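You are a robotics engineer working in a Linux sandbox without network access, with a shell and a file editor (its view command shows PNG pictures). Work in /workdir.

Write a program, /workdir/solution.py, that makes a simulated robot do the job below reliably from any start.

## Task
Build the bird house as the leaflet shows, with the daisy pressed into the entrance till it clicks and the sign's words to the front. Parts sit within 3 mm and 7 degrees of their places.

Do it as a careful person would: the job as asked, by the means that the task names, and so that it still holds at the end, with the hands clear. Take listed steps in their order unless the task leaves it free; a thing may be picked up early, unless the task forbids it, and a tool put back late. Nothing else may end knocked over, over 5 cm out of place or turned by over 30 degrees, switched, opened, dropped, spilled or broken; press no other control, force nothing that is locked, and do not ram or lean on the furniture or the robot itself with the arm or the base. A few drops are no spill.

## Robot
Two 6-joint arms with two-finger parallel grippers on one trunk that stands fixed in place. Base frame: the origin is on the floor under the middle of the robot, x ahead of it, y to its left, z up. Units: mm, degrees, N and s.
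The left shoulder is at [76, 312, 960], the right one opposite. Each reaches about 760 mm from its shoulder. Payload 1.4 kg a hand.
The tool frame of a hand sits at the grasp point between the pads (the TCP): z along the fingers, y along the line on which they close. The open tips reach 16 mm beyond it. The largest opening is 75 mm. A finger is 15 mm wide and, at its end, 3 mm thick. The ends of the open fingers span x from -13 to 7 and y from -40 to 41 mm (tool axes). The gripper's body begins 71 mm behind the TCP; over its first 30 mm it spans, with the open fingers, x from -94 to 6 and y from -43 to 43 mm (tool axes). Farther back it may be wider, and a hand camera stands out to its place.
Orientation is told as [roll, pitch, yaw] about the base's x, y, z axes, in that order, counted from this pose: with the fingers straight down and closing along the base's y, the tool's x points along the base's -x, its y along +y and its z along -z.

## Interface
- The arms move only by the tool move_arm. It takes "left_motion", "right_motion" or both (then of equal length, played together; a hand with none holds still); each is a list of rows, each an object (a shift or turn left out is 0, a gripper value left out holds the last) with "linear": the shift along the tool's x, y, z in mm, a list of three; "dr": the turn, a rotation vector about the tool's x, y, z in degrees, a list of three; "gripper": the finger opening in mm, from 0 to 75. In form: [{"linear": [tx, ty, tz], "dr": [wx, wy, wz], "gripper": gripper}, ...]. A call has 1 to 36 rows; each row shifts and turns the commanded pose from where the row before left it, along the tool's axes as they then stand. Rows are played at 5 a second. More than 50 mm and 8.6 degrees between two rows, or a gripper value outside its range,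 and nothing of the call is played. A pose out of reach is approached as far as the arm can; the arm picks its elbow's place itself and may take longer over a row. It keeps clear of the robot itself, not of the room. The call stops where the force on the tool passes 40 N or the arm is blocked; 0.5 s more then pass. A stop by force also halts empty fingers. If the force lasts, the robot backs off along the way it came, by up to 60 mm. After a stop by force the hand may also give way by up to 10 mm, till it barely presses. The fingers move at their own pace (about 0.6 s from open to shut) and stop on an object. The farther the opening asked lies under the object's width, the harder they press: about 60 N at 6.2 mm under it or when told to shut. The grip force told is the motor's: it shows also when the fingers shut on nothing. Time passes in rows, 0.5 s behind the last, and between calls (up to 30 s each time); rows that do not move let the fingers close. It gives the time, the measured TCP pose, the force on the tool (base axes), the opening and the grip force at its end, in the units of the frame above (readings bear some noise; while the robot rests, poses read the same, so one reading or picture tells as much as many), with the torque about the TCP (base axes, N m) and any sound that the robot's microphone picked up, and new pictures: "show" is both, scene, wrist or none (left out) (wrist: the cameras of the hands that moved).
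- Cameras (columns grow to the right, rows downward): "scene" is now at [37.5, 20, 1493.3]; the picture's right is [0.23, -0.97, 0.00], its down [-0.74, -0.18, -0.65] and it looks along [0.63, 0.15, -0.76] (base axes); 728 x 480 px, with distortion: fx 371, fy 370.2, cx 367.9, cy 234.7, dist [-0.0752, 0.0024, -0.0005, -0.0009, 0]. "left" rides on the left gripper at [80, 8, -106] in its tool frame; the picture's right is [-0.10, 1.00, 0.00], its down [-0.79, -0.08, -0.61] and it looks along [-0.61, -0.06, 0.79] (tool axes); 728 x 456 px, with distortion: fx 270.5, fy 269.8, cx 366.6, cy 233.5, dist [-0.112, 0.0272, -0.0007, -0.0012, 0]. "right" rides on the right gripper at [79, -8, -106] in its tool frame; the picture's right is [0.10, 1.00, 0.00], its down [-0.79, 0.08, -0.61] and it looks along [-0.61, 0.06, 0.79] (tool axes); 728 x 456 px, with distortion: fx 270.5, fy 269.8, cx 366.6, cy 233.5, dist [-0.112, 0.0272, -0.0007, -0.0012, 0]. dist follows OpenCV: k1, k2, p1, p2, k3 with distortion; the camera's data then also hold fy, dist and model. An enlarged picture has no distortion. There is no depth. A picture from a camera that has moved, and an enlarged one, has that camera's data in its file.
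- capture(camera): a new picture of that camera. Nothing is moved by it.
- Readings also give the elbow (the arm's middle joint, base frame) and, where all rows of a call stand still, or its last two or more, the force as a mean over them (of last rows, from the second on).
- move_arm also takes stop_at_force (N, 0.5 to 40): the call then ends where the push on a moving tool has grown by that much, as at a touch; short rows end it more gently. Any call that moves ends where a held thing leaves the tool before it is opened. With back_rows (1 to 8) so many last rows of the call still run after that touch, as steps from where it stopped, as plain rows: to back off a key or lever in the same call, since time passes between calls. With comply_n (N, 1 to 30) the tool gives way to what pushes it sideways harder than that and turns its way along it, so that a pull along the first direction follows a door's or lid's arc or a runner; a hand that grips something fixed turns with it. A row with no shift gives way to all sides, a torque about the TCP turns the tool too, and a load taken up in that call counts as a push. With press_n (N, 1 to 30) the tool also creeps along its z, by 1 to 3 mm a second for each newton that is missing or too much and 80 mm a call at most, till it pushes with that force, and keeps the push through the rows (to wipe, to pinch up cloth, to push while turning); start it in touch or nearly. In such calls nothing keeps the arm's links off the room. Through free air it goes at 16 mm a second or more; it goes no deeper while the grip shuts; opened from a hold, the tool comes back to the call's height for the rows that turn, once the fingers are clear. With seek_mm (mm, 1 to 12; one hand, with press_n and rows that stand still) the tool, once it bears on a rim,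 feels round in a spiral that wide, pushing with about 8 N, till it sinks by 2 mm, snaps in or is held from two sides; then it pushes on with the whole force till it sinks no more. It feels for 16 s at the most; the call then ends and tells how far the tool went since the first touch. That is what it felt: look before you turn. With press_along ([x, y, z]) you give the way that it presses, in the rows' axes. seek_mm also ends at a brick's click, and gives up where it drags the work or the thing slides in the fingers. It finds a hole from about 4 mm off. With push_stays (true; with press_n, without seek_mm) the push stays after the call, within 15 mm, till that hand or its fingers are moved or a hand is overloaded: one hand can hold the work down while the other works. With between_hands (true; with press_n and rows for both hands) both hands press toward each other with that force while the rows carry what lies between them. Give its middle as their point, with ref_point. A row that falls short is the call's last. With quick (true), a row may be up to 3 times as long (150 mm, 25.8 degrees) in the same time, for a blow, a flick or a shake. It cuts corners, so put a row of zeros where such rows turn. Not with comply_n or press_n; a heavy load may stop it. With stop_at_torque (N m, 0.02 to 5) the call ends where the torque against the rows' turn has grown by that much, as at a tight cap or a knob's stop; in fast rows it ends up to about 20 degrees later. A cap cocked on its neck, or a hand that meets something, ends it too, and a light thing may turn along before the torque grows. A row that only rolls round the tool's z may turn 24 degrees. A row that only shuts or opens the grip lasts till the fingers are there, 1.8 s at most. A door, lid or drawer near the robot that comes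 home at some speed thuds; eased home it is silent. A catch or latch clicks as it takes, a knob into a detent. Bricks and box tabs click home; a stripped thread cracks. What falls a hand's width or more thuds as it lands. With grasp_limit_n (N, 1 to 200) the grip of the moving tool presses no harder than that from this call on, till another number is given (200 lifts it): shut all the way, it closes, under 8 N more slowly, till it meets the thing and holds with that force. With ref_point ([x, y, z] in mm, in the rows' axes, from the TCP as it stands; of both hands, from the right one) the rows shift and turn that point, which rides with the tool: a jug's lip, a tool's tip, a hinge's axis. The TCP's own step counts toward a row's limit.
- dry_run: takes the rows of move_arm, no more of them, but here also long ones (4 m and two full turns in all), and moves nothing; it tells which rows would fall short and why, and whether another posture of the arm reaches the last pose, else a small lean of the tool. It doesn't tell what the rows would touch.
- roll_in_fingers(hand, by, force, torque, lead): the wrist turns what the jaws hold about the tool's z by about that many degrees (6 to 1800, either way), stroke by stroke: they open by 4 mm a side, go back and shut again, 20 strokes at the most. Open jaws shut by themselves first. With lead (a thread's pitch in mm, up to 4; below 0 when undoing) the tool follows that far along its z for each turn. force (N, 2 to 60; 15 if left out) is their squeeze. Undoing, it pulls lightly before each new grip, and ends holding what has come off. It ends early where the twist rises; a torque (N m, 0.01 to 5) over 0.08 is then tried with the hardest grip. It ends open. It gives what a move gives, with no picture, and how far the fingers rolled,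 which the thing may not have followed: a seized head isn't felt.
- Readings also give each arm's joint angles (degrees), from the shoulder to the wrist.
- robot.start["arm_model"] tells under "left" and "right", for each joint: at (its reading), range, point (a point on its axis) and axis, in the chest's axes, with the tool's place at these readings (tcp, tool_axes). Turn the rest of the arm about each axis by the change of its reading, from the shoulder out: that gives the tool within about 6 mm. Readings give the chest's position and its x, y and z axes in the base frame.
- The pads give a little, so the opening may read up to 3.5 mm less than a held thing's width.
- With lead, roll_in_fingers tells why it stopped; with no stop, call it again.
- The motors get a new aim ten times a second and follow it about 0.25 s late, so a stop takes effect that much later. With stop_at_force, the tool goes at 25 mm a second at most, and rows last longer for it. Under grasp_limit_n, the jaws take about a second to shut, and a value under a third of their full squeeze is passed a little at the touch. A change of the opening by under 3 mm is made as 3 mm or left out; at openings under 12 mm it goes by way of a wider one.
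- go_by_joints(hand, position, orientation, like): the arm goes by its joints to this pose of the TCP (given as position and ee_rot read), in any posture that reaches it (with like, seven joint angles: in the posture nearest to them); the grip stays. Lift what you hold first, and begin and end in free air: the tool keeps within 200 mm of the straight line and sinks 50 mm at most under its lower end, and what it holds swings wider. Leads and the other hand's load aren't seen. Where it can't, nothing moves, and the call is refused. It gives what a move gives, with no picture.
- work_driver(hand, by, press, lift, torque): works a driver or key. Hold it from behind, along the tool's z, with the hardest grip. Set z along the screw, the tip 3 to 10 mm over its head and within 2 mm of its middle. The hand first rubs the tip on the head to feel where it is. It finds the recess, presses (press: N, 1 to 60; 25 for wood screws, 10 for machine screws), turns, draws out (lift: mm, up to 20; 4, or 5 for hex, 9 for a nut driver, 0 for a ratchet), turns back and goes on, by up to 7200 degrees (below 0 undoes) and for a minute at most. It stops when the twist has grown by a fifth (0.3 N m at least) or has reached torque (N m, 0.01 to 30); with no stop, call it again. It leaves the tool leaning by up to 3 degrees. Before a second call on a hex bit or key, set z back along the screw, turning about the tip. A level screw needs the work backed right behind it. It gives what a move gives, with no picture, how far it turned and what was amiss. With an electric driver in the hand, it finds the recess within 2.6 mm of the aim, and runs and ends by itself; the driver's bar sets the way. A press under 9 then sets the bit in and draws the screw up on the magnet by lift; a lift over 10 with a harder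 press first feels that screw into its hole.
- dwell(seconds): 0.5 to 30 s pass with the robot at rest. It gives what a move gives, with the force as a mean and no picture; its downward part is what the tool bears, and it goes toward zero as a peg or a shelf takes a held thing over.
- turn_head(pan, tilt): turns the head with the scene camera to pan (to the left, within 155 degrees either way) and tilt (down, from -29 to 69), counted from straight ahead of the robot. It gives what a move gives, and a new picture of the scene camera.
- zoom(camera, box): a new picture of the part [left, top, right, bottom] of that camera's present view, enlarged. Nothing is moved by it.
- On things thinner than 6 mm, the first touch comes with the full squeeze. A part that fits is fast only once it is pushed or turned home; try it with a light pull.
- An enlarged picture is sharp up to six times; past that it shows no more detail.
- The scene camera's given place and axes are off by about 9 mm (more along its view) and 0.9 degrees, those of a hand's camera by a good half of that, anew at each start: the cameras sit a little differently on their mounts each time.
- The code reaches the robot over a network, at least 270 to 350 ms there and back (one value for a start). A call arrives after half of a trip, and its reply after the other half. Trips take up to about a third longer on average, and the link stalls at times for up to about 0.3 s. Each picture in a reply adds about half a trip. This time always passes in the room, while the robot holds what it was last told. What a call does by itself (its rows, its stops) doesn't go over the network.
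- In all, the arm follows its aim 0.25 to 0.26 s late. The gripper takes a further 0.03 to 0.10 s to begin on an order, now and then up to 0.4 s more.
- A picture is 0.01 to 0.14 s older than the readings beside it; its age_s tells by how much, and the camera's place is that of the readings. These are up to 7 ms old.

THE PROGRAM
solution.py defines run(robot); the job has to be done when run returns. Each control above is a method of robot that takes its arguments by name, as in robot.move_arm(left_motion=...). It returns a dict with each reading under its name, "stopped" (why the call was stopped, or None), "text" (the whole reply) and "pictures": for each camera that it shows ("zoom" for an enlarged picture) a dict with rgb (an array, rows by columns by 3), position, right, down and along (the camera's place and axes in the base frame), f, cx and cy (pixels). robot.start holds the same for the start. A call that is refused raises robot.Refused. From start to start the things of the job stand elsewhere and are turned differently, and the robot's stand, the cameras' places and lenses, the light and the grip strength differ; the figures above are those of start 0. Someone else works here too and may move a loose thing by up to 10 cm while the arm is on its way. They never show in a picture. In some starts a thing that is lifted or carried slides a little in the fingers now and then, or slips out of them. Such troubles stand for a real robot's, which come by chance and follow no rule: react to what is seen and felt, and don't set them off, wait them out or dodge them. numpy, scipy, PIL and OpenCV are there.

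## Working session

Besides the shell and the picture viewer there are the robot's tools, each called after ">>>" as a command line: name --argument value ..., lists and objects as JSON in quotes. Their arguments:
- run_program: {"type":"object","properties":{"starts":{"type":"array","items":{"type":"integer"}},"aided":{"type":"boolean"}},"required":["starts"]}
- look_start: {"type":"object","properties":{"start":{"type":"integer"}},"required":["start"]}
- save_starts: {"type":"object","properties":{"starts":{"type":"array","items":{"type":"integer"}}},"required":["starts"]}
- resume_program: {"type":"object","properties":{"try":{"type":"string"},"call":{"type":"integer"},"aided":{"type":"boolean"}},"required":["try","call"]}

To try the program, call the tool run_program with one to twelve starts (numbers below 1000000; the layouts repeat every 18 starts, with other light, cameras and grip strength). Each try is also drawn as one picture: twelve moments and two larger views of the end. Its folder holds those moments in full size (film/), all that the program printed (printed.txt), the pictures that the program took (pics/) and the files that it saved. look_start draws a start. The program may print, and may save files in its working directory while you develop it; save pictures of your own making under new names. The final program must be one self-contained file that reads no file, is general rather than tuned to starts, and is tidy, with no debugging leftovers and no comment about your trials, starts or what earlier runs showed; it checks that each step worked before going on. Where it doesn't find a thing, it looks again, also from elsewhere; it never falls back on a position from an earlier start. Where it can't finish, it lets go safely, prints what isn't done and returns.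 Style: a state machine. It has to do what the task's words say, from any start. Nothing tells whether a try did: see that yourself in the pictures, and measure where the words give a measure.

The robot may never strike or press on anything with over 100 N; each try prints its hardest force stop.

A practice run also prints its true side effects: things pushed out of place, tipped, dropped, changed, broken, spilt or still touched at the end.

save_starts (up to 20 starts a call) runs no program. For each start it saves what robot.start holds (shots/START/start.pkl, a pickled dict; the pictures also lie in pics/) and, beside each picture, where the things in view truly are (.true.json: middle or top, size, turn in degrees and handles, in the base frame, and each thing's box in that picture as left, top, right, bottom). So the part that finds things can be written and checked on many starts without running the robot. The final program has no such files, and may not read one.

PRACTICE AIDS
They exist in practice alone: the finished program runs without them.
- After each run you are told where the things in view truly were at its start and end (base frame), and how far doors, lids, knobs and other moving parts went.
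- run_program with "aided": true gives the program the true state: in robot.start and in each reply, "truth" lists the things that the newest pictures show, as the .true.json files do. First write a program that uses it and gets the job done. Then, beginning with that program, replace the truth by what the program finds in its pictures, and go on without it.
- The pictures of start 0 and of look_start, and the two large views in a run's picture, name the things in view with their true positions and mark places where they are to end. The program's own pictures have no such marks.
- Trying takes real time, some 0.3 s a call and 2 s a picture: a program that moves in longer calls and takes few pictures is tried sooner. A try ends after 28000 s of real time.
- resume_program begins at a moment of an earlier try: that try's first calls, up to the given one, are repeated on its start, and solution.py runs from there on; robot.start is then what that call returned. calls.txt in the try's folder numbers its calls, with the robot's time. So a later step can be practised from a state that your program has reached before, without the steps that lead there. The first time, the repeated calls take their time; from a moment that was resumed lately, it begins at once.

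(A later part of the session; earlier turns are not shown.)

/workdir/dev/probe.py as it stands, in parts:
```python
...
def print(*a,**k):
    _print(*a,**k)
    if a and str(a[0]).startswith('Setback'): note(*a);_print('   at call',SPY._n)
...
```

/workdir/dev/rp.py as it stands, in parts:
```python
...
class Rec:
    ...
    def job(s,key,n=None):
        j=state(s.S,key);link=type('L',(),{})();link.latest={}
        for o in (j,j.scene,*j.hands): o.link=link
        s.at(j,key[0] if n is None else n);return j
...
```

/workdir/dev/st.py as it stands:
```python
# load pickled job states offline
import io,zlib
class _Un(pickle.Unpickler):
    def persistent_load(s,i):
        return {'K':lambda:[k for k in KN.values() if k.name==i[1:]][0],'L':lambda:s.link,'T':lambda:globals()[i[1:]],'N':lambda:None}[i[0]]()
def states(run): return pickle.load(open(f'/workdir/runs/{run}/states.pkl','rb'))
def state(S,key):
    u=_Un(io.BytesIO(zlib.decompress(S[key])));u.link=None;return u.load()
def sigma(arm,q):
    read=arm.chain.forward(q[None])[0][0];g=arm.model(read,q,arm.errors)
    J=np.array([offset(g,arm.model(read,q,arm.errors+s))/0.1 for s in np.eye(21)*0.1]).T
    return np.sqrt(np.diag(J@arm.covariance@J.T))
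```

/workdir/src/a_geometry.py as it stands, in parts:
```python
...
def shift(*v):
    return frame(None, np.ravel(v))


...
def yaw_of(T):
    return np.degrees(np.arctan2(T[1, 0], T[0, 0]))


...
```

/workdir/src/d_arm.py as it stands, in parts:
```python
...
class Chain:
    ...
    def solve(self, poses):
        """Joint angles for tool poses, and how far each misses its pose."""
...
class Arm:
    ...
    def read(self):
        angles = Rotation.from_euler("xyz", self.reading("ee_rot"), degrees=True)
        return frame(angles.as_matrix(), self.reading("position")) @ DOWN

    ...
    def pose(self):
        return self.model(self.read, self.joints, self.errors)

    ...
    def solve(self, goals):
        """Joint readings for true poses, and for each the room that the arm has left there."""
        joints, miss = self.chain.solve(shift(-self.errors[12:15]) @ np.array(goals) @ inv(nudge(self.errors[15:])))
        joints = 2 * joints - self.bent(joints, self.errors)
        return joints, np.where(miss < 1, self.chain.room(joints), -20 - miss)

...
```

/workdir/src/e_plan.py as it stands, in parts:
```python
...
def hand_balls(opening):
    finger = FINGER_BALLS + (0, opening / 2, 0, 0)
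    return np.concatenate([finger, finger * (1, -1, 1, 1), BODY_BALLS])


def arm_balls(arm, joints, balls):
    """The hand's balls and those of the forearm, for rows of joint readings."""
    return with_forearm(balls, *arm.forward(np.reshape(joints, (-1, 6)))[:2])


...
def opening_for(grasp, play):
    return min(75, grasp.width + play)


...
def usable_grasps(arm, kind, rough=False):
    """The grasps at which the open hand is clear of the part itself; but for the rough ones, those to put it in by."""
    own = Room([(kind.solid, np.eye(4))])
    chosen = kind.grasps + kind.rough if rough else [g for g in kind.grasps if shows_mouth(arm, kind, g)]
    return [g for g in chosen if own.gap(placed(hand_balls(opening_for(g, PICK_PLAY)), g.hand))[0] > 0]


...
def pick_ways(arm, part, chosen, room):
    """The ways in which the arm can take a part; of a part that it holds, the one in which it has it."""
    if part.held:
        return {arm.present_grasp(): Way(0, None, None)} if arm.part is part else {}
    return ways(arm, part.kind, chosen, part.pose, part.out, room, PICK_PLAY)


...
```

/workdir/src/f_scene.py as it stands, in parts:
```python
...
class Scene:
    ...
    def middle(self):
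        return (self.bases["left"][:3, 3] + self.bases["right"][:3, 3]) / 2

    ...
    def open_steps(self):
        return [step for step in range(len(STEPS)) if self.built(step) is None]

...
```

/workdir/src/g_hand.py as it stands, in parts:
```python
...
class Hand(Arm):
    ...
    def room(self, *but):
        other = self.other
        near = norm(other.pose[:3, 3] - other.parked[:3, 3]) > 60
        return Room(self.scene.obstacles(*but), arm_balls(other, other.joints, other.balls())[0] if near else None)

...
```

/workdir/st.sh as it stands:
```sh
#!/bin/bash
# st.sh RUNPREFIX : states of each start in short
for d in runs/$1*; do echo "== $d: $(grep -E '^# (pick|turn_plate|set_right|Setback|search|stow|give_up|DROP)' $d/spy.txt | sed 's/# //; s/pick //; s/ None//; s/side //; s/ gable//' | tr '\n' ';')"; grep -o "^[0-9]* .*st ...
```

>>> run_program --starts '[143,144,145,146,147,148,149,150,151,152,153,154]'

```text
start 143: the program ran to its end; ended at 1385 s after 758 calls; force stops 0; side effects: none; picture: runs/038_start143/film.png
truly, at the start (base frame, mm): lawn plate middle [375.0, 7.0, 758.0], turned -99.0 degrees; corner post middle [277.0, 422.0, 812.0], turned -90.0 degrees; corner post middle [277.0, 352.0, 812.0], turned -90.0 degrees; corner post middle [278.0, 282.0, 812.0], turned -90.0 degrees; corner post middle [278.0, 212.0, 812.0], turned -90.0 degrees; side wall middle [367.0, 383.0, 806.0], turned -90.0 degrees; side wall middle [368.0, 253.0, 806.0], turned -90.0 degrees; plain gable middle [477.0, 384.0, 833.0], turned -90.0 degrees; entrance gable middle [478.0, 254.0, 833.0], turned -90.0 degrees; pitched roof middle [475.0, -231.0, 802.0], turned -84.0 degrees; picket fence middle [282.0, -210.0, 782.0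], turned -84.0 degrees; picket fence middle [292.0, -310.0, 782.0], turned -84.0 degrees; garden sign middle [379.0, -382.0, 800.0], turned -84.0 degrees; wooden bird middle [514.0, -388.0, 778.0], turned -173.0 degrees; daisy ring middle [359.0, -200.0, 768.0], turned -170.0 degrees; roof board middle [399.0, -284.0, 759.0], turned -84.0 degrees
truly, at the end (base frame, mm): lawn plate middle [429.0, 36.0, 758.0], turned -89.0 degrees; corner post middle [409.0, -6.0, 811.0], turned 179.0 degrees; corner post middle [408.0, 78.0, 811.0], turned 3.0 degrees; entrance gable middle [408.0, 35.0, 843.0], turned -89.0 degrees; pitched roof middle [449.0, 36.0, 900.0], turned -89.0 degrees; picket fence middle [360.0, 95.0, 780.0], turned -89.0 degrees; picket fence middle [361.0, -25.0, 780.0], turned 91.0 degrees; garden sign middle [381.0, 108.0, 798.0], turned -90.0 degrees; wooden bird middle [449.0, 37.0, 957.0], turned -89.0 degrees; daisy ring middle [403.0, 35.0, 850.0], turned 91.0 degrees; art brush middle [240.0, -590.0, 755.0], turned -90.0 degrees; gel swatch tile middle [340.0, -500.0, 751.0], turned -90.0 degrees; gel swatch tile middle [340.0, -590.0, 751.0], turned -90.0 degrees; gel pot lid middle [350.0, -730.0, 783.0], turned -90.0 degrees; gel pot middle [350.0, -730.0, 768.0], turned -90.0 degrees; thirty second key middle [507.0, -559.0, 849.0], slid to -0.0 (shut 0.0, open 2.0)
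truly, parts that move: thirty second key slides from 0 (shut) to 2 (open) mm: -0 at the start, -0 to -0 on the way, -0 at the end; sixty second key slides from 0 (shut) to 2 (open) mm: -0 at the start, -0 to -0 on the way, -0 at the end
The bird house is built.
cpu 151.827314382 calls 758 t 1382.6

start 144: the program ran to its end; ended at 1233 s after 678 calls; force stops 0; side effects: none; picture: runs/038_start144/film.png
truly, at the start (base frame, mm): lawn plate middle [487.0, 36.0, 758.0], turned -91.0 degrees; corner post middle [377.0, 444.0, 812.0], turned -96.0 degrees; corner post middle [370.0, 374.0, 812.0], turned -96.0 degrees; corner post middle [362.0, 304.0, 812.0], turned -96.0 degrees; corner post middle [355.0, 235.0, 812.0], turned -96.0 degrees; side wall middle [462.0, 395.0, 806.0], turned -96.0 degrees; side wall middle [449.0, 265.0, 806.0], turned -96.0 degrees; plain gable middle [572.0, 384.0, 833.0], turned -96.0 degrees; entrance gable middle [558.0, 254.0, 833.0], turned -96.0 degrees; pitched roof middle [573.0, -189.0, 802.0], turned -89.0 degrees; picket fence middle [382.0, -154.0, 782.0], turned -89.0 degrees; picket fence middle [385.0, -254.0, 782.0], turned -89.0 degrees; garden sign middle [467.0, -332.0, 800.0], turned -89.0 degrees; wooden bird middle [582.0, -333.0, 779.0], turned -89.0 degrees; daisy ring middle [467.0, -214.0, 768.0], turned -94.0 degrees; roof board middle [494.0, -236.0, 759.0], turned -89.0 degrees
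truly, at the end (base frame, mm): lawn plate middle [429.0, 40.0, 758.0], turned -90.0 degrees; corner post middle [410.0, -2.0, 811.0], turned -91.0 degrees; corner post middle [493.0, 83.0, 811.0], turned -90.0 degrees; corner post middle [494.0, -2.0, 811.0], turned -90.0 degrees; corner post middle [409.0, 82.0, 811.0], turned -87.0 degrees; side wall middle [452.0, 82.0, 816.0], turned -179.0 degrees; side wall middle [452.0, -2.0, 816.0], turned -179.0 degrees; plain gable middle [493.0, 41.0, 843.0], turned -90.0 degrees; entrance gable middle [409.0, 40.0, 843.0], turned -90.0 degrees; pitched roof middle [451.0, 41.0, 900.0], turned -90.0 degrees; picket fence middle [361.0, 100.0, 780.0], turned -90.0 degrees; picket fence middle [362.0, -20.0, 780.0], turned -90.0 degrees; garden sign middle [383.0, 113.0, 798.0], turned -90.0 degrees; wooden bird middle [451.0, 42.0, 957.0], turned -90.0 degrees; daisy ring middle [404.0, 40.0, 850.0], turned 90.0 degrees; art brush middle [340.0, -540.0, 755.0], turned -90.0 degrees
The bird house is built.
cpu 104.555895962 calls 678 t 1231.1

start 145: the program ran to its end; ended at 1420 s after 742 calls; force stops 0; side effects: none; picture: runs/038_start145/film.png
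truly, at the start (base frame, mm): lawn plate middle [385.0, 25.0, 758.0], turned -6.0 degrees; corner post middle [282.0, 452.0, 812.0], turned -88.0 degrees; corner post middle [285.0, 382.0, 812.0], turned -88.0 degrees; corner post middle [287.0, 312.0, 812.0], turned -88.0 degrees; corner post middle [290.0, 242.0, 812.0], turned -88.0 degrees; side wall middle [373.0, 415.0, 806.0], turned -88.0 degrees; side wall middle [379.0, 285.0, 806.0], turned -88.0 degrees; plain gable middle [483.0, 420.0, 833.0], turned -88.0 degrees; entrance gable middle [488.0, 290.0, 833.0], turned -88.0 degrees; pitched roof middle [490.0, -195.0, 802.0], turned -89.0 degrees; picket fence middle [299.0, -159.0, 782.0], turned -89.0 degrees; picket fence middle [302.0, -259.0, 782.0], turned -89.0 degrees; garden sign middle [383.0, -337.0, 800.0], turned -89.0 degrees; wooden bird middle [458.0, -357.0, 763.0], turned 107.0 degrees; daisy ring middle [386.0, -142.0, 768.0], turned -2.0 degrees; roof board middle [411.0, -241.0, 759.0], turned -89.0 degrees
truly, at the end (base frame, mm): lawn plate middle [433.0, 36.0, 758.0], turned -94.0 degrees; corner post middle [411.0, -5.0, 811.0], turned 176.0 degrees; corner post middle [500.0, 74.0, 811.0], turned 176.0 degrees; corner post middle [495.0, -10.0, 811.0], turned 177.0 degrees; corner post middle [416.0, 79.0, 811.0], turned 179.0 degrees; side wall middle [459.0, 77.0, 816.0], turned 176.0 degrees; side wall middle [453.0, -8.0, 816.0], turned 177.0 degrees; plain gable middle [497.0, 32.0, 843.0], turned -93.0 degrees; entrance gable middle [414.0, 36.0, 843.0], turned -93.0 degrees; pitched roof middle [456.0, 34.0, 900.0], turned -93.0 degrees; picket fence middle [369.0, 100.0, 780.0], turned 86.0 degrees; picket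 fence middle [361.0, -20.0, 780.0], turned -94.0 degrees; garden sign middle [392.0, 111.0, 798.0], turned -94.0 degrees; wooden bird middle [456.0, 36.0, 957.0], turned -93.0 degrees; daisy ring middle [408.0, 37.0, 850.0], turned -93.0 degrees; art brush middle [240.0, -540.0, 755.0], turned -90.0 degrees
truly, parts that move: thirty second key slides from 0 (shut) to 2 (open) mm: -0 at the start, -0 to -0 on the way, -0 at the end
The bird house is built.
cpu 134.806535379 calls 742 t 1418.1

start 146: the program ran to its end; ended at 1402 s after 754 calls; force stops 0; side effects: none; picture: runs/038_start146/film.png
truly, at the start (base frame, mm): lawn plate middle [557.0, 98.0, 758.0], turned 179.0 degrees; corner post middle [420.0, 497.0, 812.0], turned -90.0 degrees; corner post middle [420.0, 427.0, 812.0], turned -90.0 degrees; corner post middle [421.0, 357.0, 812.0], turned -90.0 degrees; corner post middle [421.0, 287.0, 812.0], turned -90.0 degrees; side wall middle [510.0, 457.0, 806.0], turned -90.0 degrees; side wall middle [511.0, 327.0, 806.0], turned -90.0 degrees; plain gable middle [620.0, 458.0, 833.0], turned -90.0 degrees; entrance gable middle [621.0, 328.0, 833.0], turned -90.0 degrees; pitched roof middle [615.0, -149.0, 802.0], turned -92.0 degrees; picket fence middle [427.0, -103.0, 782.0], turned -92.0 degrees; picket fence middle [423.0, -203.0, 782.0], turned -92.0 degrees; garden sign middle [501.0, -285.0, 800.0], turned -92.0 degrees; wooden bird middle [674.0, -299.0, 778.0], turned -23.0 degrees; daisy ring middle [494.0, -148.0, 768.0], turned 70.0 degrees; art brush middle [390.0, -490.0, 755.0], turned -90.0 degrees
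truly, at the end (base frame, mm): lawn plate middle [452.0, 74.0, 758.0], turned -90.0 degrees; corner post middle [433.0, 116.0, 811.0], turned -88.0 degrees; corner post middle [432.0, 32.0, 811.0], turned -2.0 degrees; entrance gable middle [433.0, 74.0, 843.0], turned -91.0 degrees; pitched roof middle [474.0, 74.0, 900.0], turned -90.0 degrees; picket fence middle [385.0, 135.0, 780.0], turned -90.0 degrees; picket fence middle [384.0, 15.0, 780.0], turned -91.0 degrees; garden sign middle [407.0, 147.0, 798.0], turned -92.0 degrees; wooden bird middle [475.0, 75.0, 957.0], turned -91.0 degrees; daisy ring middle [427.0, 74.0, 850.0], turned 89.0 degrees; art brush middle [390.0, -490.0, 755.0], turned -90.0 degrees; gel pot lid middle [500.0, -630.0, 783.0], turned -90.0 degrees; gel swatch tile middle [490.0, -490.0, 751.0], turned -90.0 degrees; gel pot middle [500.0, -630.0, 768.0], turned -90.0 degrees; gel swatch tile middle [490.0, -400.0, 751.0], turned -90.0 degrees; wall board middle [530.0, 392.0, 763.0], turned -90.0 degrees
truly, parts that move: thirty second key slides from 0 (shut) to 2 (open) mm: -0 at the start, -0 to -0 on the way, -0 at the end; sixty second key slides from 0 (shut) to 2 (open) mm: -0 at the start, -0 to -0 on the way, -0 at the end
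The bird house is built.
cpu 135.318293782 calls 754 t 1399.8

start 147: the program ran to its end; ended at 1446 s after 782 calls; force stops 0; side effects: none; picture: runs/038_start147/film.png
truly, at the start (base frame, mm): lawn plate middle [331.0, 16.0, 758.0], turned -99.0 degrees; corner post middle [224.0, 416.0, 812.0], turned -92.0 degrees; corner post middle [221.0, 346.0, 812.0], turned -92.0 degrees; corner post middle [218.0, 276.0, 812.0], turned -93.0 degrees; corner post middle [216.0, 206.0, 812.0], turned -92.0 degrees; side wall middle [312.0, 372.0, 806.0], turned -92.0 degrees; side wall middle [307.0, 242.0, 806.0], turned -92.0 degrees; plain gable middle [422.0, 368.0, 833.0], turned -92.0 degrees; entrance gable middle [417.0, 238.0, 833.0], turned -92.0 degrees; pitched roof middle [436.0, -233.0, 802.0], turned -96.0 degrees; picket fence middle [252.0, -172.0, 782.0], turned -96.0 degrees; picket fence middle [241.0, -271.0, 782.0], turned -96.0 degrees; garden sign middle [311.0, -360.0, 800.0], turned -96.0 degrees; wooden bird middle [425.0, -376.0, 779.0], turned -96.0 degrees; daisy ring middle [325.0, -214.0, 768.0], turned 32.0 degrees; roof board middle [352.0, -269.0, 759.0], turned -96.0 degrees
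truly, at the end (base frame, mm): lawn plate middle [428.0, 22.0, 758.0], turned -92.0 degrees; corner post middle [406.0, -19.0, 811.0], turned 177.0 degrees; corner post middle [410.0, 65.0, 811.0], turned -90.0 degrees; entrance gable middle [408.0, 23.0, 843.0], turned -93.0 degrees; pitched roof middle [450.0, 21.0, 900.0], turned -93.0 degrees; picket fence middle [362.0, 84.0, 780.0], turned -92.0 degrees; picket fence middle [358.0, -35.0, 780.0], turned -92.0 degrees; garden sign middle [385.0, 97.0, 798.0], turned -92.0 degrees; wooden bird middle [450.0, 23.0, 957.0], turned -93.0 degrees; daisy ring middle [403.0, 24.0, 850.0], turned -93.0 degrees; art brush middle [190.0, -590.0, 755.0], turned -90.0 degrees; gel swatch tile middle [290.0, -500.0, 751.0], turned -90.0 degrees; gel swatch tile middle [290.0, -590.0, 751.0], turned -90.0 degrees; thirty second key middle [457.0, -559.0, 849.0], slid to -0.0 (shut 0.0, open 2.0); sixty second key middle [457.0, -589.0, 849.0], slid to -0.0 (shut 0.0, open 2.0); gel pot lid middle [300.0, -730.0, 783.0], turned -90.0 degrees
truly, parts that move: thirty second key slides from 0 (shut) to 2 (open) mm: -0 at the start, -0 to -0 on the way, -0 at the end; sixty second key slides from 0 (shut) to 2 (open) mm: -0 at the start, -0 to -0 on the way, -0 at the end
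The bird house is built.
cpu 140.973629356 calls 782 t 1444.0

start 148: the program ran to its end; ended at 1440 s after 806 calls; force stops 0; side effects: none; picture: runs/038_start148/film.png
truly, at the start (base frame, mm): lawn plate middle [410.0, 16.0, 758.0], turned -88.0 degrees; corner post middle [288.0, 426.0, 812.0], turned -93.0 degrees; corner post middle [285.0, 356.0, 812.0], turned -93.0 degrees; corner post middle [282.0, 287.0, 812.0], turned -93.0 degrees; corner post middle [278.0, 217.0, 812.0], turned -93.0 degrees; side wall middle [376.0, 382.0, 806.0], turned -93.0 degrees; side wall middle [370.0, 252.0, 806.0], turned -93.0 degrees; plain gable middle [486.0, 377.0, 833.0], turned -93.0 degrees; entrance gable middle [480.0, 247.0, 833.0], turned -93.0 degrees; pitched roof middle [486.0, -233.0, 802.0], turned -91.0 degrees; picket fence middle [297.0, -188.0, 782.0], turned -91.0 degrees; picket fence middle [295.0, -288.0, 782.0], turned -91.0 degrees; garden sign middle [373.0, -370.0, 800.0], turned -91.0 degrees; wooden bird middle [538.0, -393.0, 778.0], turned -162.0 degrees; daisy ring middle [354.0, -225.0, 768.0], turned -152.0 degrees; gel swatch tile middle [340.0, -500.0, 751.0], turned -90.0 degrees
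truly, at the end (base frame, mm): lawn plate middle [440.0, 28.0, 758.0], turned -92.0 degrees; corner post middle [419.0, -14.0, 811.0], turned 177.0 degrees; corner post middle [422.0, 70.0, 811.0], turned 1.0 degrees; entrance gable middle [420.0, 28.0, 843.0], turned -92.0 degrees; pitched roof middle [463.0, 27.0, 900.0], turned -91.0 degrees; picket fence middle [375.0, 90.0, 780.0], turned -92.0 degrees; picket fence middle [371.0, -30.0, 780.0], turned -92.0 degrees; garden sign middle [397.0, 102.0, 798.0], turned -92.0 degrees; wooden bird middle [463.0, 29.0, 957.0], turned -90.0 degrees; daisy ring middle [415.0, 28.0, 850.0], turned 88.0 degrees; art brush middle [240.0, -590.0, 755.0], turned -90.0 degrees; gel swatch tile middle [340.0, -500.0, 751.0], turned -90.0 degrees; gel swatch tile middle [340.0, -590.0, 751.0], turned -90.0 degrees; gel pot lid middle [350.0, -730.0, 783.0], turned -90.0 degrees; thirty second key middle [507.0, -559.0, 849.0], slid to -0.0 (shut 0.0, open 2.0); sixty second key middle [507.0, -589.0, 849.0], slid to -0.0 (shut 0.0, open 2.0)
truly, parts that move: thirty second key slides from 0 (shut) to 2 (open) mm: -0 at the start, -0 to -0 on the way, -0 at the end; sixty second key slides from 0 (shut) to 2 (open) mm: -0 at the start, -0 to -0 on the way, -0 at the end
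The bird house is built.
cpu 132.643543606 calls 806 t 1438.4

start 149: the program ran to its end; ended at 1395 s after 739 calls; force stops 0; side effects: none; picture: runs/038_start149/film.png
truly, at the start (base frame, mm): lawn plate middle [438.0, 105.0, 758.0], turned -94.0 degrees; corner post middle [337.0, 483.0, 812.0], turned -88.0 degrees; corner post middle [339.0, 413.0, 812.0], turned -88.0 degrees; corner post middle [341.0, 343.0, 812.0], turned -88.0 degrees; corner post middle [343.0, 273.0, 812.0], turned -88.0 degrees; side wall middle [428.0, 446.0, 806.0], turned -88.0 degrees; side wall middle [432.0, 316.0, 806.0], turned -88.0 degrees; plain gable middle [538.0, 449.0, 833.0], turned -88.0 degrees; entrance gable middle [542.0, 319.0, 833.0], turned -88.0 degrees; pitched roof middle [516.0, -145.0, 802.0], turned -90.0 degrees; picket fence middle [326.0, -105.0, 782.0], turned -90.0 degrees; picket fence middle [326.0, -205.0, 782.0], turned -90.0 degrees; garden sign middle [406.0, -285.0, 800.0], turned -90.0 degrees; wooden bird middle [521.0, -288.0, 779.0], turned -90.0 degrees; daisy ring middle [412.0, -183.0, 768.0], turned -94.0 degrees; roof board middle [436.0, -190.0, 759.0], turned -90.0 degrees
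truly, at the end (base frame, mm): lawn plate middle [423.0, 74.0, 758.0], turned -89.0 degrees; corner post middle [403.0, 32.0, 811.0], turned -90.0 degrees; corner post middle [402.0, 116.0, 811.0], turned -88.0 degrees; entrance gable middle [403.0, 73.0, 843.0], turned -89.0 degrees; pitched roof middle [444.0, 75.0, 900.0], turned -88.0 degrees; picket fence middle [353.0, 133.0, 780.0], turned -89.0 degrees; picket fence middle [355.0, 13.0, 780.0], turned -89.0 degrees; garden sign middle [375.0, 146.0, 798.0], turned -90.0 degrees; wooden bird middle [443.0, 76.0, 957.0], turned -88.0 degrees; daisy ring middle [397.0, 73.0, 850.0], turned 91.0 degrees; art brush middle [290.0, -490.0, 755.0], turned -90.0 degrees; gel pot lid middle [400.0, -630.0, 783.0], turned -90.0 degrees; gel swatch tile middle [390.0, -490.0, 751.0], turned -90.0 degrees; gel pot middle [400.0, -630.0, 768.0], turned -90.0 degrees; gel swatch tile middle [390.0, -400.0, 751.0], turned -90.0 degrees; sixty second key middle [557.0, -489.0, 849.0], slid to -0.0 (shut 0.0, open 2.0)
truly, parts that move: thirty second key slides from 0 (shut) to 2 (open) mm: -0 at the start, -0 to -0 on the way, -0 at the end; sixty second key slides from 0 (shut) to 2 (open) mm: -0 at the start, -0 to -0 on the way, -0 at the end
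The bird house is built.
cpu 130.31248274 calls 739 t 1393.1

start 150: the program ran to its end; ended at 2000 s after 1011 calls; force stops 0; side effects: none; picture: runs/038_start150/film.png
truly, at the start (base frame, mm): lawn plate middle [396.0, -26.0, 758.0], turned 15.0 degrees; corner post middle [233.0, 387.0, 812.0], turned -86.0 degrees; corner post middle [238.0, 317.0, 812.0], turned -86.0 degrees; corner post middle [243.0, 247.0, 812.0], turned -86.0 degrees; corner post middle [248.0, 177.0, 812.0], turned -86.0 degrees; side wall middle [326.0, 353.0, 806.0], turned -86.0 degrees; side wall middle [335.0, 223.0, 806.0], turned -86.0 degrees; plain gable middle [436.0, 361.0, 833.0], turned -86.0 degrees; entrance gable middle [445.0, 231.0, 833.0], turned -86.0 degrees; pitched roof middle [442.0, -221.0, 799.0], turned -4.0 degrees; picket fence middle [235.0, -210.0, 782.0], turned -90.0 degrees; picket fence middle [235.0, -310.0, 782.0], turned -90.0 degrees; garden sign middle [315.0, -390.0, 800.0], turned -90.0 degrees; wooden bird middle [430.0, -394.0, 779.0], turned -90.0 degrees; daisy ring middle [199.0, -391.0, 768.0], turned 156.0 degrees; roof board middle [345.0, -295.0, 759.0], turned -90.0 degrees
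truly, at the end (base frame, mm): lawn plate middle [421.0, 32.0, 758.0], turned -91.0 degrees; corner post middle [400.0, -9.0, 811.0], turned 179.0 degrees; corner post middle [401.0, 74.0, 811.0], turned -178.0 degrees; entrance gable middle [400.0, 33.0, 843.0], turned -91.0 degrees; pitched roof middle [443.0, 32.0, 900.0], turned -91.0 degrees; picket fence middle [353.0, 92.0, 780.0], turned -90.0 degrees; picket fence middle [352.0, -27.0, 780.0], turned 89.0 degrees; garden sign middle [376.0, 105.0, 798.0], turned -91.0 degrees; wooden bird middle [442.0, 33.0, 957.0], turned -92.0 degrees; daisy ring middle [395.0, 33.0, 850.0], turned -91.0 degrees; art brush middle [190.0, -590.0, 755.0], turned -90.0 degrees; gel swatch tile middle [290.0, -500.0, 751.0], turned -90.0 degrees; gel swatch tile middle [290.0, -590.0, 751.0], turned -90.0 degrees; thirty second key middle [457.0, -559.0, 849.0], slid to -0.0 (shut 0.0, open 2.0); sixty second key middle [457.0, -589.0, 849.0], slid to -0.0 (shut 0.0, open 2.0); gel pot lid middle [300.0, -730.0, 783.0], turned -90.0 degrees
truly, parts that move: thirty second key slides from 0 (shut) to 2 (open) mm: -0 at the start, -0 to -0 on the way, -0 at the end; sixty second key slides from 0 (shut) to 2 (open) mm: -0 at the start, -0 to -0 on the way, -0 at the end
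The bird house is built.
cpu 544.475553972 calls 1011 t 1997.7

start 151: the program ran to its end; ended at 1641 s after 849 calls; force stops 0; side effects: none; picture: runs/038_start151/film.png
truly, at the start (base frame, mm): lawn plate middle [478.0, -51.0, 758.0], turned -11.0 degrees; corner post middle [381.0, 350.0, 812.0], turned -89.0 degrees; corner post middle [382.0, 280.0, 812.0], turned -89.0 degrees; corner post middle [383.0, 210.0, 812.0], turned -89.0 degrees; corner post middle [384.0, 140.0, 812.0], turned -89.0 degrees; side wall middle [472.0, 311.0, 806.0], turned -89.0 degrees; side wall middle [473.0, 181.0, 806.0], turned -89.0 degrees; plain gable middle [582.0, 312.0, 833.0], turned -89.0 degrees; entrance gable middle [583.0, 182.0, 833.0], turned -89.0 degrees; pitched roof middle [575.0, -300.0, 802.0], turned -90.0 degrees; picket fence middle [385.0, -260.0, 782.0], turned -90.0 degrees; picket fence middle [385.0, -360.0, 782.0], turned -90.0 degrees; garden sign middle [465.0, -440.0, 800.0], turned -90.0 degrees; wooden bird middle [650.0, -454.0, 772.0], turned 34.0 degrees; daisy ring middle [350.0, -466.0, 768.0], turned -155.0 degrees; roof board middle [495.0, -345.0, 759.0], turned -90.0 degrees
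truly, at the end (base frame, mm): lawn plate middle [433.0, -25.0, 758.0], turned -90.0 degrees; corner post middle [413.0, -67.0, 811.0], turned -92.0 degrees; corner post middle [498.0, 17.0, 811.0], turned 179.0 degrees; corner post middle [498.0, -67.0, 811.0], turned -90.0 degrees; corner post middle [414.0, 18.0, 811.0], turned -179.0 degrees; side wall middle [456.0, 17.0, 816.0], turned 179.0 degrees; side wall middle [456.0, -67.0, 816.0], turned 179.0 degrees; plain gable middle [498.0, -25.0, 843.0], turned -90.0 degrees; entrance gable middle [414.0, -24.0, 843.0], turned -90.0 degrees; pitched roof middle [456.0, -25.0, 900.0], turned -91.0 degrees; picket fence middle [366.0, 36.0, 780.0], turned -90.0 degrees; picket fence middle [365.0, -85.0, 780.0], turned -90.0 degrees; garden sign middle [388.0, 49.0, 798.0], turned -91.0 degrees; wooden bird middle [456.0, -23.0, 957.0], turned -92.0 degrees; daisy ring middle [408.0, -24.0, 850.0], turned -91.0 degrees; art brush middle [340.0, -640.0, 755.0], turned -90.0 degrees
truly, parts that move: thirty second key slides from 0 (shut) to 2 (open) mm: -0 at the start, -0 to -0 on the way, -0 at the end
Setback: the roof is not where it was.
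   at call 682
The bird house is built.
cpu 227.123110737 calls 849 t 1638.8

start 152: the program ran to its end; ended at 1312 s after 690 calls; force stops 0; side effects: none; picture: runs/038_start152/film.png
truly, at the start (base frame, mm): lawn plate middle [533.0, 44.0, 758.0], turned 106.0 degrees; corner post middle [436.0, 457.0, 812.0], turned -86.0 degrees; corner post middle [440.0, 387.0, 812.0], turned -86.0 degrees; corner post middle [445.0, 317.0, 812.0], turned -86.0 degrees; corner post middle [449.0, 247.0, 812.0], turned -86.0 degrees; side wall middle [528.0, 423.0, 806.0], turned -86.0 degrees; side wall middle [536.0, 293.0, 806.0], turned -86.0 degrees; plain gable middle [638.0, 429.0, 833.0], turned -86.0 degrees; entrance gable middle [646.0, 300.0, 833.0], turned -86.0 degrees; pitched roof middle [625.0, -200.0, 802.0], turned -90.0 degrees; picket fence middle [435.0, -160.0, 782.0], turned -90.0 degrees; picket fence middle [435.0, -260.0, 782.0], turned -90.0 degrees; garden sign middle [515.0, -340.0, 800.0], turned -90.0 degrees; wooden bird middle [702.0, -363.0, 772.0], turned -160.0 degrees; daisy ring middle [505.0, -170.0, 768.0], turned -90.0 degrees; art brush middle [390.0, -540.0, 755.0], turned -90.0 degrees
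truly, at the end (base frame, mm): lawn plate middle [465.0, 32.0, 758.0], turned -91.0 degrees; corner post middle [446.0, 74.0, 811.0], turned -89.0 degrees; corner post middle [444.0, -10.0, 811.0], turned 88.0 degrees; entrance gable middle [445.0, 32.0, 843.0], turned -91.0 degrees; pitched roof middle [486.0, 31.0, 900.0], turned -90.0 degrees; picket fence middle [399.0, 94.0, 780.0], turned -91.0 degrees; picket fence middle [396.0, -27.0, 780.0], turned -91.0 degrees; garden sign middle [421.0, 106.0, 798.0], turned -92.0 degrees; wooden bird middle [702.0, -363.0, 772.0], turned -160.0 degrees; daisy ring middle [440.0, 32.0, 850.0], turned -135.0 degrees; art brush middle [390.0, -540.0, 755.0], turned -90.0 degrees; gel swatch tile middle [490.0, -540.0, 751.0], turned -90.0 degrees; gel swatch tile middle [490.0, -450.0, 751.0], turned -90.0 degrees; gel pot lid middle [500.0, -680.0, 783.0], turned -90.0 degrees; gel pot middle [500.0, -680.0, 768.0], turned -90.0 degrees
Setback: the bird cannot be brought to its place.
   at call 675
Setback: the bird cannot be brought to its place.
   at call 678
Setback: the bird cannot be brought to its place.
   at call 681
Setback: the bird cannot be brought to its place.
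   at call 684
Setback: the bird cannot be brought to its place.
   at call 687
Setback: the bird cannot be brought to its place.
   at call 690
Not done: bird.
cpu 163.141506617 calls 690 t 1309.6

start 153: the program ran to its end; ended at 1274 s after 698 calls; force stops 0; side effects: none; picture: runs/038_start153/film.png
truly, at the start (base frame, mm): lawn plate middle [477.0, -12.0, 758.0], turned 6.0 degrees; corner post middle [381.0, 370.0, 812.0], turned -84.0 degrees; corner post middle [388.0, 300.0, 812.0], turned -84.0 degrees; corner post middle [395.0, 230.0, 812.0], turned -84.0 degrees; corner post middle [402.0, 161.0, 812.0], turned -84.0 degrees; side wall middle [475.0, 339.0, 806.0], turned -84.0 degrees; side wall middle [488.0, 209.0, 806.0], turned -84.0 degrees; plain gable middle [584.0, 350.0, 833.0], turned -84.0 degrees; entrance gable middle [597.0, 220.0, 833.0], turned -84.0 degrees; pitched roof middle [559.0, -237.0, 802.0], turned -88.0 degrees; picket fence middle [368.0, -202.0, 782.0], turned -88.0 degrees; picket fence middle [370.0, -302.0, 782.0], turned -88.0 degrees; garden sign middle [452.0, -380.0, 800.0], turned -88.0 degrees; wooden bird middle [605.0, -391.0, 778.0], turned -162.0 degrees; daisy ring middle [426.0, -289.0, 768.0], turned -77.0 degrees; art brush middle [340.0, -590.0, 755.0], turned -90.0 degrees
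truly, at the end (base frame, mm): lawn plate middle [431.0, 22.0, 758.0], turned -90.0 degrees; corner post middle [411.0, -20.0, 811.0], turned -91.0 degrees; corner post middle [411.0, 64.0, 811.0], turned 92.0 degrees; entrance gable middle [411.0, 22.0, 843.0], turned -90.0 degrees; pitched roof middle [453.0, 22.0, 900.0], turned -89.0 degrees; picket fence middle [364.0, 82.0, 780.0], turned -90.0 degrees; picket fence middle [364.0, -38.0, 780.0], turned -90.0 degrees; garden sign middle [385.0, 95.0, 798.0], turned -90.0 degrees; wooden bird middle [453.0, 23.0, 957.0], turned -89.0 degrees; daisy ring middle [406.0, 22.0, 850.0], turned -85.0 degrees; art brush middle [340.0, -590.0, 755.0], turned -90.0 degrees; gel swatch tile middle [440.0, -500.0, 751.0], turned -90.0 degrees; gel swatch tile middle [440.0, -590.0, 751.0], turned -90.0 degrees; gel pot lid middle [450.0, -730.0, 783.0], turned -90.0 degrees; gel pot middle [450.0, -730.0, 768.0], turned -90.0 degrees; blue t-shirt middle [421.0, 793.0, 782.0], its own corners (two of the hem, then the upper outer ends) [[426.0, 714.0, 751.0], [417.0, 786.0, 751.0], [519.0, 842.0, 751.0], [344.0, 738.0, 751.0]], the middle of its top edge [443.0, 877.0, 755.0], 21% lying open
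truly, parts that move: thirty second key slides from 0 (shut) to 2 (open) mm: -0 at the start, -0 to -0 on the way, -0 at the end; sixty second key slides from 0 (shut) to 2 (open) mm: -0 at the start, -0 to -0 on the way, -0 at the end
Setback: the roof is not where it was.
   at call 598
The bird house is built.
cpu 121.463272906 calls 698 t 1271.8

start 154: the program ran to its end; ended at 1346 s after 732 calls; force stops 0; side effects: none; picture: runs/038_start154/film.png
truly, at the start (base frame, mm): lawn plate middle [501.0, 76.0, 758.0], turned -93.0 degrees; corner post middle [386.0, 466.0, 812.0], turned -95.0 degrees; corner post middle [380.0, 396.0, 812.0], turned -95.0 degrees; corner post middle [375.0, 327.0, 812.0], turned -95.0 degrees; corner post middle [369.0, 257.0, 812.0], turned -95.0 degrees; side wall middle [473.0, 419.0, 806.0], turned -95.0 degrees; side wall middle [462.0, 289.0, 806.0], turned -95.0 degrees; plain gable middle [582.0, 410.0, 833.0], turned -95.0 degrees; entrance gable middle [572.0, 281.0, 833.0], turned -95.0 degrees; pitched roof middle [584.0, -189.0, 802.0], turned -88.0 degrees; picket fence middle [393.0, -155.0, 782.0], turned -88.0 degrees; picket fence middle [396.0, -255.0, 782.0], turned -88.0 degrees; garden sign middle [478.0, -332.0, 800.0], turned -88.0 degrees; wooden bird middle [624.0, -337.0, 778.0], turned -149.0 degrees; daisy ring middle [473.0, -212.0, 768.0], turned -177.0 degrees; art brush middle [340.0, -540.0, 755.0], turned -90.0 degrees
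truly, at the end (base frame, mm): lawn plate middle [429.0, 33.0, 758.0], turned -90.0 degrees; corner post middle [409.0, -9.0, 811.0], turned -90.0 degrees; corner post middle [409.0, 75.0, 811.0], turned -87.0 degrees; entrance gable middle [409.0, 32.0, 843.0], turned -90.0 degrees; pitched roof middle [451.0, 33.0, 900.0], turned -89.0 degrees; picket fence middle [362.0, 94.0, 780.0], turned -91.0 degrees; picket fence middle [362.0, -27.0, 780.0], turned -90.0 degrees; garden sign middle [384.0, 107.0, 798.0], turned -91.0 degrees; wooden bird middle [451.0, 34.0, 957.0], turned -89.0 degrees; daisy ring middle [404.0, 33.0, 850.0], turned 90.0 degrees; art brush middle [340.0, -540.0, 755.0], turned -90.0 degrees; gel swatch tile middle [440.0, -540.0, 751.0], turned -90.0 degrees; gel swatch tile middle [440.0, -450.0, 751.0], turned -90.0 degrees; gel pot lid middle [450.0, -680.0, 783.0], turned -90.0 degrees; gel pot middle [450.0, -680.0, 768.0], turned -90.0 degrees; wall board middle [487.0, 353.0, 763.0], turned -95.0 degrees
truly, parts that move: thirty second key slides from 0 (shut) to 2 (open) mm: -0 at the start, -0 to -0 on the way, -0 at the end; sixty second key slides from 0 (shut) to 2 (open) mm: -0 at the start, -0 to -0 on the way, -0 at the end
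The bird house is built.
cpu 136.157868223 calls 732 t 1343.7
```

View /workdir/runs/038_start152/film.png

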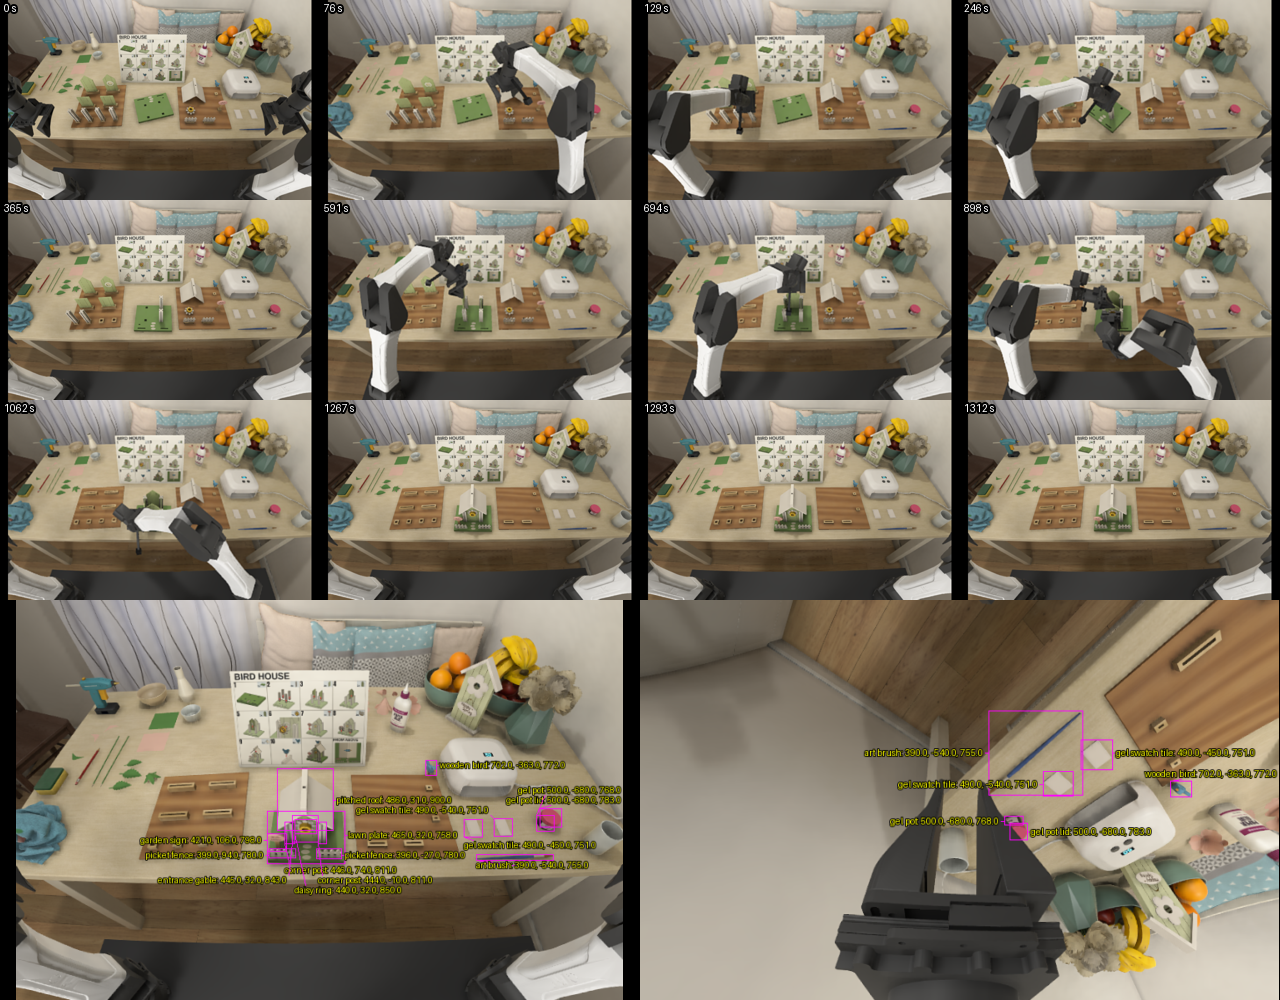

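```bash
cd /workdir && ./st.sh 038 | cut -c1-700; cat > dev/t68.py <<'E'
exec(open('/workdir/dev/rp.py').read())
for run in sorted(os.listdir('runs')):
    if run[:3] in('034','036','038') and int(run.split('start')[1])%18 in (8,7,2):
        R=Rec(run);k=[k for k in R.keys if k[1]=='choose'][0];j=R.job(k);sc=j.scene
        b=sc.parts[13].pose;d=sc.parts[8].pose
        print(run,int(run.split('start')[1])%18,'origin',sc.origin.round(),'board',sc.bases['right'][:2,3].round(),'bird',None if b is None else (b[:3,3].round(),round(yaw_of(b)),b[2,2].round(2)),'daisy',d[:3,3].round())
E
python dev/t68.py
```

```text
== runs/038_start143: post 3 L20/20;turn_plate post;post 0 L20/20;post 1 L20/20;post 2 L20/30;wall 4 L71/35;wall 5 L71/35;plain 6 L71/40;entrance 7 L71/30;daisy 8 R30/-20;sign 9 R48/50;fence R5/30;fence 10 R64/40;fence 11 R5/30;roof 12 R14/40;set_right roof;bird 13 R53/40;
493:snap 
== runs/038_start144: post 3 L20/20;turn_plate post;post 0 L20/30;post 1 L20/20;post 2 L20/30;wall 4 L71/35;wall 5 L71/35;plain 6 L71/40;entrance 7 L71/30;daisy 8 R30/-10;sign 9 R48/50;fence 10 R64/40;fence 11 R64/35;roof 12 R14/40;bird 13 R53/40;
479:snap 
== runs/038_start145: post 3 L20/20;turn_plate post;set_right post;post 0 L20/20;post 1 L20/20;post 2 L20/30;wall 4 L71/35;wall 5 L71/30;plain 6 L71/30;entrance 7 L71/30;daisy 8 R30/-10;sign 9 R48/50;fence 10 R64/-20;fence 11 R5/30;roof 12 R14/40;bird R53/-40;bird 13 R14/40;
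476:snap 
== runs/038_start146: post 2 L20/30;turn_plate post;post 0 L20/30;post 1 L20/30;post 3 L20/30;wall 4 L71/40;wall 5 L71/40;plain 6 L71/40;entrance 7 L71/30;daisy 8 R30/-10;sign 9 R48/50;fence 10 R64/40;fence 11 R64/35;roof 12 R14/40;set_right roof;bird R14/40;bird 13 R53/50;set_right bird;
463:snap 
== runs/038_start147: post 3 L20/20;turn_plate post;turn_plate post;post 0 R20/40;post 1 L20/20;post 2 L20/20;wall 4 L4/30;wall 5 L4/30;plain 6 L71/40;entrance 7 L71/30;daisy 8 R30/-20;sign 9 R6/20;fence R5/30;fence 10 L64/40;fence 11 R5/30;roof 12 R14/30;set_right roof;bird 13 R53/40;
518:snap 
== runs/038_start148: post 3 L20/20;turn_plate post;post 0 R20/50;post 1 L20/20;post 2 L20/30;wall 4 L71/40;wall 5 L71/35;plain 6 L71/40;entrance 7 L71/30;daisy 8 R30/-20;sign 9 R6/20;fence R5/30;fence 10 L64/40;fence 11 R5/30;roof 12 R14/30;set_right roof;bird 13 R14/40;
523:snap 
== runs/038_start149: post 3 L20/20;turn_plate post;post 0 L20/30;post 1 L20/20;post 2 L20/30;wall 4 L71/40;wall 5 L71/40;plain 6 L71/40;entrance 7 L71/30;daisy 8 R30/-10;sign 9 R48/50;fence 10 L64/35;fence 11 R5/40;roof 12 R14/40;set_right roof;set_right roof;bird 13 R53/40;set_right bird;
461:snap 
== runs/038_start150: post 3 L20/20;turn_plate post;post 0 L20/20;post 1 L20/20;post 2 L20/30;wall 4 L71/30;wall 5 L71/25;plain 6 L71/30;entrance 7 L71/30;daisy 8 R30/-20;sign 9 R6/20;fence R5/30;fence 10 R64/40;fence 11 R5/30;roof 12 R14/40;set_right roof;bird 13 R53/40;
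746:snap 
== runs/038_start151: post 3 L20/30;turn_plate post;post 0 L20/40;post 1 L20/30;post 2 L20/30;wall 4 L71/45;wall 5 L71/40;plain 6 L71/40;entrance 7 L71/40;daisy 8 R30/-20;sign 9 R48/50;fence 10 R64/35;fence 11 R64/35;search fence;roof 12 R14/30;Setback: the roof is not where it was.;roof 12 R14/40;set_right roof;bird R14/40;bird 13 R53/30;set_right bird;
536:snap 
== runs/038_start152: post 2 L20/30;turn_plate post;turn_plate post;post 0 L20/40;post 1 L20/30;post 3 L20/30;wall 4 L71/45;wall 5 L71/40;plain 6 L71/40;entrance 7 L71/40;daisy 8 R30/-10;sign 9 R48/50;fence 10 R64/40;fence 11 R64/40;roof 12 R14/40;set_right roof;Setback: the bird cannot be brought to its place.;Setback: the bird cannot be brought to its place.;Setback: the bird cannot be brought to its place.;Setback: the bird cannot be brought to its place.;Setback: the bird cannot be brought to its place.;Setback: the bird cannot be brought to its place.;give_up bird;
489:snap 
== runs/038_start153: post 3 L20/30;turn_plate post;post 0 L20/30;post 1 L20/20;post 2 L20/30;wall 4 L71/40;wall 5 L71/35;plain 6 L71/40;entrance 7 L71/40;daisy 8 R30/-20;sign 9 R48/50;fence 10 R64/40;fence 11 R64/35;roof 12 R14/40;Setback: the roof is not where it was.;roof 12 R14/30;set_right roof;bird 13 R14/40;
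472:snap 
== runs/038_start154: post 3 L20/30;turn_plate post;post 0 L20/30;post 1 L20/20;post 2 L20/30;wall 4 L71/40;wall 5 L71/40;plain 6 L71/40;entrance 7 L71/30;daisy 8 R30/-10;sign 9 R48/50;fence 10 R64/40;fence 11 R64/35;roof 12 R14/40;set_right roof;bird 13 R14/40;set_right bird;
477:snap 
034_start115 7 origin [-0.  3. -0.] board [ 493. -343.] bird (array([ 648., -453.,  761.]), 34, np.float64(1.0)) daisy [ 347. -465.  765.]
036_start128 2 origin [ 4.  9. -0.] board [ 535. -184.] bird (array([ 680., -296.,  762.]), -23, np.float64(1.0)) daisy [ 494. -141.  765.]
036_start133 7 origin [10. -2. -1.] board [ 506. -346.] bird (array([ 662., -455.,  761.]), 35, np.float64(1.0)) daisy [ 361. -469.  764.]
036_start134 8 origin [-4.  4. -0.] board [ 542. -234.] bird (array([ 699., -350.,  761.]), -160, np.float64(1.0)) daisy [ 499. -161.  764.]
038_start146 2 origin [ 0. -5. -1.] board [ 532. -195.] bird (array([ 673., -303.,  767.]), -23, np.float64(1.0)) daisy [ 491. -153.  765.]
038_start151 7 origin [ 2.  0. -0.] board [ 496. -346.] bird (array([ 652., -455.,  761.]), 34, np.float64(1.0)) daisy [ 351. -468.  765.]
038_start152 8 origin [12. 10. -0.] board [ 555. -231.] bird (array([ 711., -350.,  761.]), -160, np.float64(1.0)) daisy [ 514. -158.  765.]
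```

```bash
cd /workdir && ./st.sh 036_start134 | cut -c1-600; cat > dev/t69.py <<'E'
exec(open('/workdir/dev/rp.py').read())
for run in ('036_start134','038_start152'):
    R=Rec(run);k=[k for k in R.keys if k[1]=='choose' and state(R.S,k).scene.open_steps()==[13]][0];j=R.job(k);sc=j.scene
    b=sc.parts[13];h=j.hands[1];room=h.room(b);kind=b.kind
    print(run,b.pose[:3,3].round(1),yaw_of(b.pose),'mid',sc.middle.round(),'errors',h.errors.round(1))
    rows=[]
    for g in kind.grasps:
        hand=b.pose@g.hand
        if hand[2,2]>0.4: continue
        q,sl=h.solve([hand,shift(0,0,35)@hand])
        if sl[0]>-8:
            balls=arm_balls(h,q,hand_balls(opening_for(g,PICK_PLAY)))
            print('  ',g.width,g.tilt,'yaw',round(np.degrees(np.arctan2(hand[1,2],hand[0,2]))),'tilt',round(np.degrees(np.arccos(-hand[2,2]))),'slack',sl.round(1),'gap',room.gap(balls).round(1),q[0].round(),g in usable_grasps(h,kind),g in usable_grasps(h,kind,True))
    print({(g.width,g.tilt):round(w.cost,1) for g,w in pick_ways(h,b,usable_grasps(h,kind,True),room).items()})
E
python dev/t69.py
```

```text
== runs/036_start134: post 2 L20/30;turn_plate post;turn_plate post;post 0 L20/40;post 1 L20/30;post 3 L20/30;wall 4 L71/45;wall 5 L71/45;plain 6 L71/40;entrance 7 L71/40;daisy 8 R30/-10;sign 9 R48/50;fence 10 R64/40;fence 11 R64/40;roof 12 R14/40;bird 13 R14/50;set_right bird;
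484:snap 
036_start134 [ 698.6 -350.1  761.4] -159.59355961113346 mid [539.  68. 756.] errors [ 0.8  0.2  0.2  0.1 -0.6 -0.8  0.1  0.7 -0.  -0.3  0.2  0.  -2.7  2.1  0.3  0.3  0.4 -0.7  0.2 -0.2 -0. ]
   14 40 yaw 20 tilt 40 slack [ 5.8 -0.7] gap [ 9.4 21.5] [ -9.  79.  27.  38.  73. -22.] True True
   14 50 yaw 20 tilt 50 slack [21.2 20.5] gap [ 1.4 14.7] [-10.  66.  57.  10.  69. -20.] True True
   14 60 yaw 20 tilt 60 slack [28.6 28.6] gap [-16.1   6.5] [-11.  63.  72. -12.  64. -16.] True True
   14 70 yaw 20 tilt 70 slack [33.  33.6] gap [-42.6  -7.6] [-12.  64.  81. -32.  61. -12.] True True
   14 80 yaw 20 tilt 80 slack [35.  36.2] gap [-38.1 -32.9] [-13.  67.  85. -51.  58.  -6.] True True
   14 90 yaw 20 tilt 90 slack [18.7 21.4] gap [-32.8 -49.8] [-14.  74.  84. -69.  57.   0.] True True
   14 100 yaw 20 tilt 100 slack [3.8 5.3] gap [-40.2 -35.9] [-14.  83.  78. -84.  57.   7.] True True
   53 90 yaw -70 tilt 90 slack [4.5 7.7] gap [-39.6 -46.6] [ 10.  98.  24. -34. 170.   0.] True True
   14 110 yaw 21 tilt 110 slack [-7.1 -7.1] gap [-71.3 -36.4] [-14.  93.  67. -95.  59.  13.] True True
   53 90 yaw -70 tilt 90 slack [5.2 7.3] gap [-39.6 -46.6] [ 10.  98.  25. -35. 171.   0.] True True
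{(14, 50): np.float64(2.2)}
038_start152 [ 711.  -349.5  761.4] -159.81888089402713 mid [555.  71. 756.] errors [ 0.5  0.2  0.1  0.1 -0.6 -0.8 -0.   0.5 -0.  -0.3  0.3  0.  10.   7.5 -0.1  0.4  0.5 -0.2  0.1 -0.  -0. ]
   14 40 yaw 20 tilt 40 slack [ 6.1 -0.5] gap [ 8.3 20.1] [ -9.  78.  27.  37.  73. -22.] True True
   14 50 yaw 20 tilt 50 slack [21.4 20.7] gap [ 0.1 13.8] [-10.  66.  58.   9.  68. -20.] True True
   14 60 yaw 20 tilt 60 slack [28.7 28.7] gap [-16.1   5.3] [-11.  63.  72. -12.  64. -16.] True True
   14 70 yaw 20 tilt 70 slack [33.1 33.6] gap [-42.6  -7.6] [-13.  64.  81. -32.  61. -12.] True True
   14 80 yaw 20 tilt 80 slack [35.  36.2] gap [-38.1 -32.9] [-14.  68.  85. -52.  58.  -6.] True True
   14 90 yaw 20 tilt 90 slack [18.4 21.1] gap [-32.8 -49.8] [-14.  74.  84. -70.  57.   0.] True True
   14 100 yaw 20 tilt 100 slack [3.5 4.9] gap [-40.2 -35.9] [-15.  83.  78. -85.  57.   7.] True True
   53 90 yaw -70 tilt 90 slack [4.2 7.9] gap [-39.6 -46.6] [ 10.  99.  23. -35. 170.  -0.] True True
   14 110 yaw 20 tilt 110 slack [-7.3 -7.4] gap [-72.4 -37.4] [-15.  93.  67. -95.  59.  14.] True True
   53 90 yaw -70 tilt 90 slack [4.9 7.5] gap [-39.6 -46.6] [ 10.  98.  25. -36. 170.  -1.] True True
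{}
```

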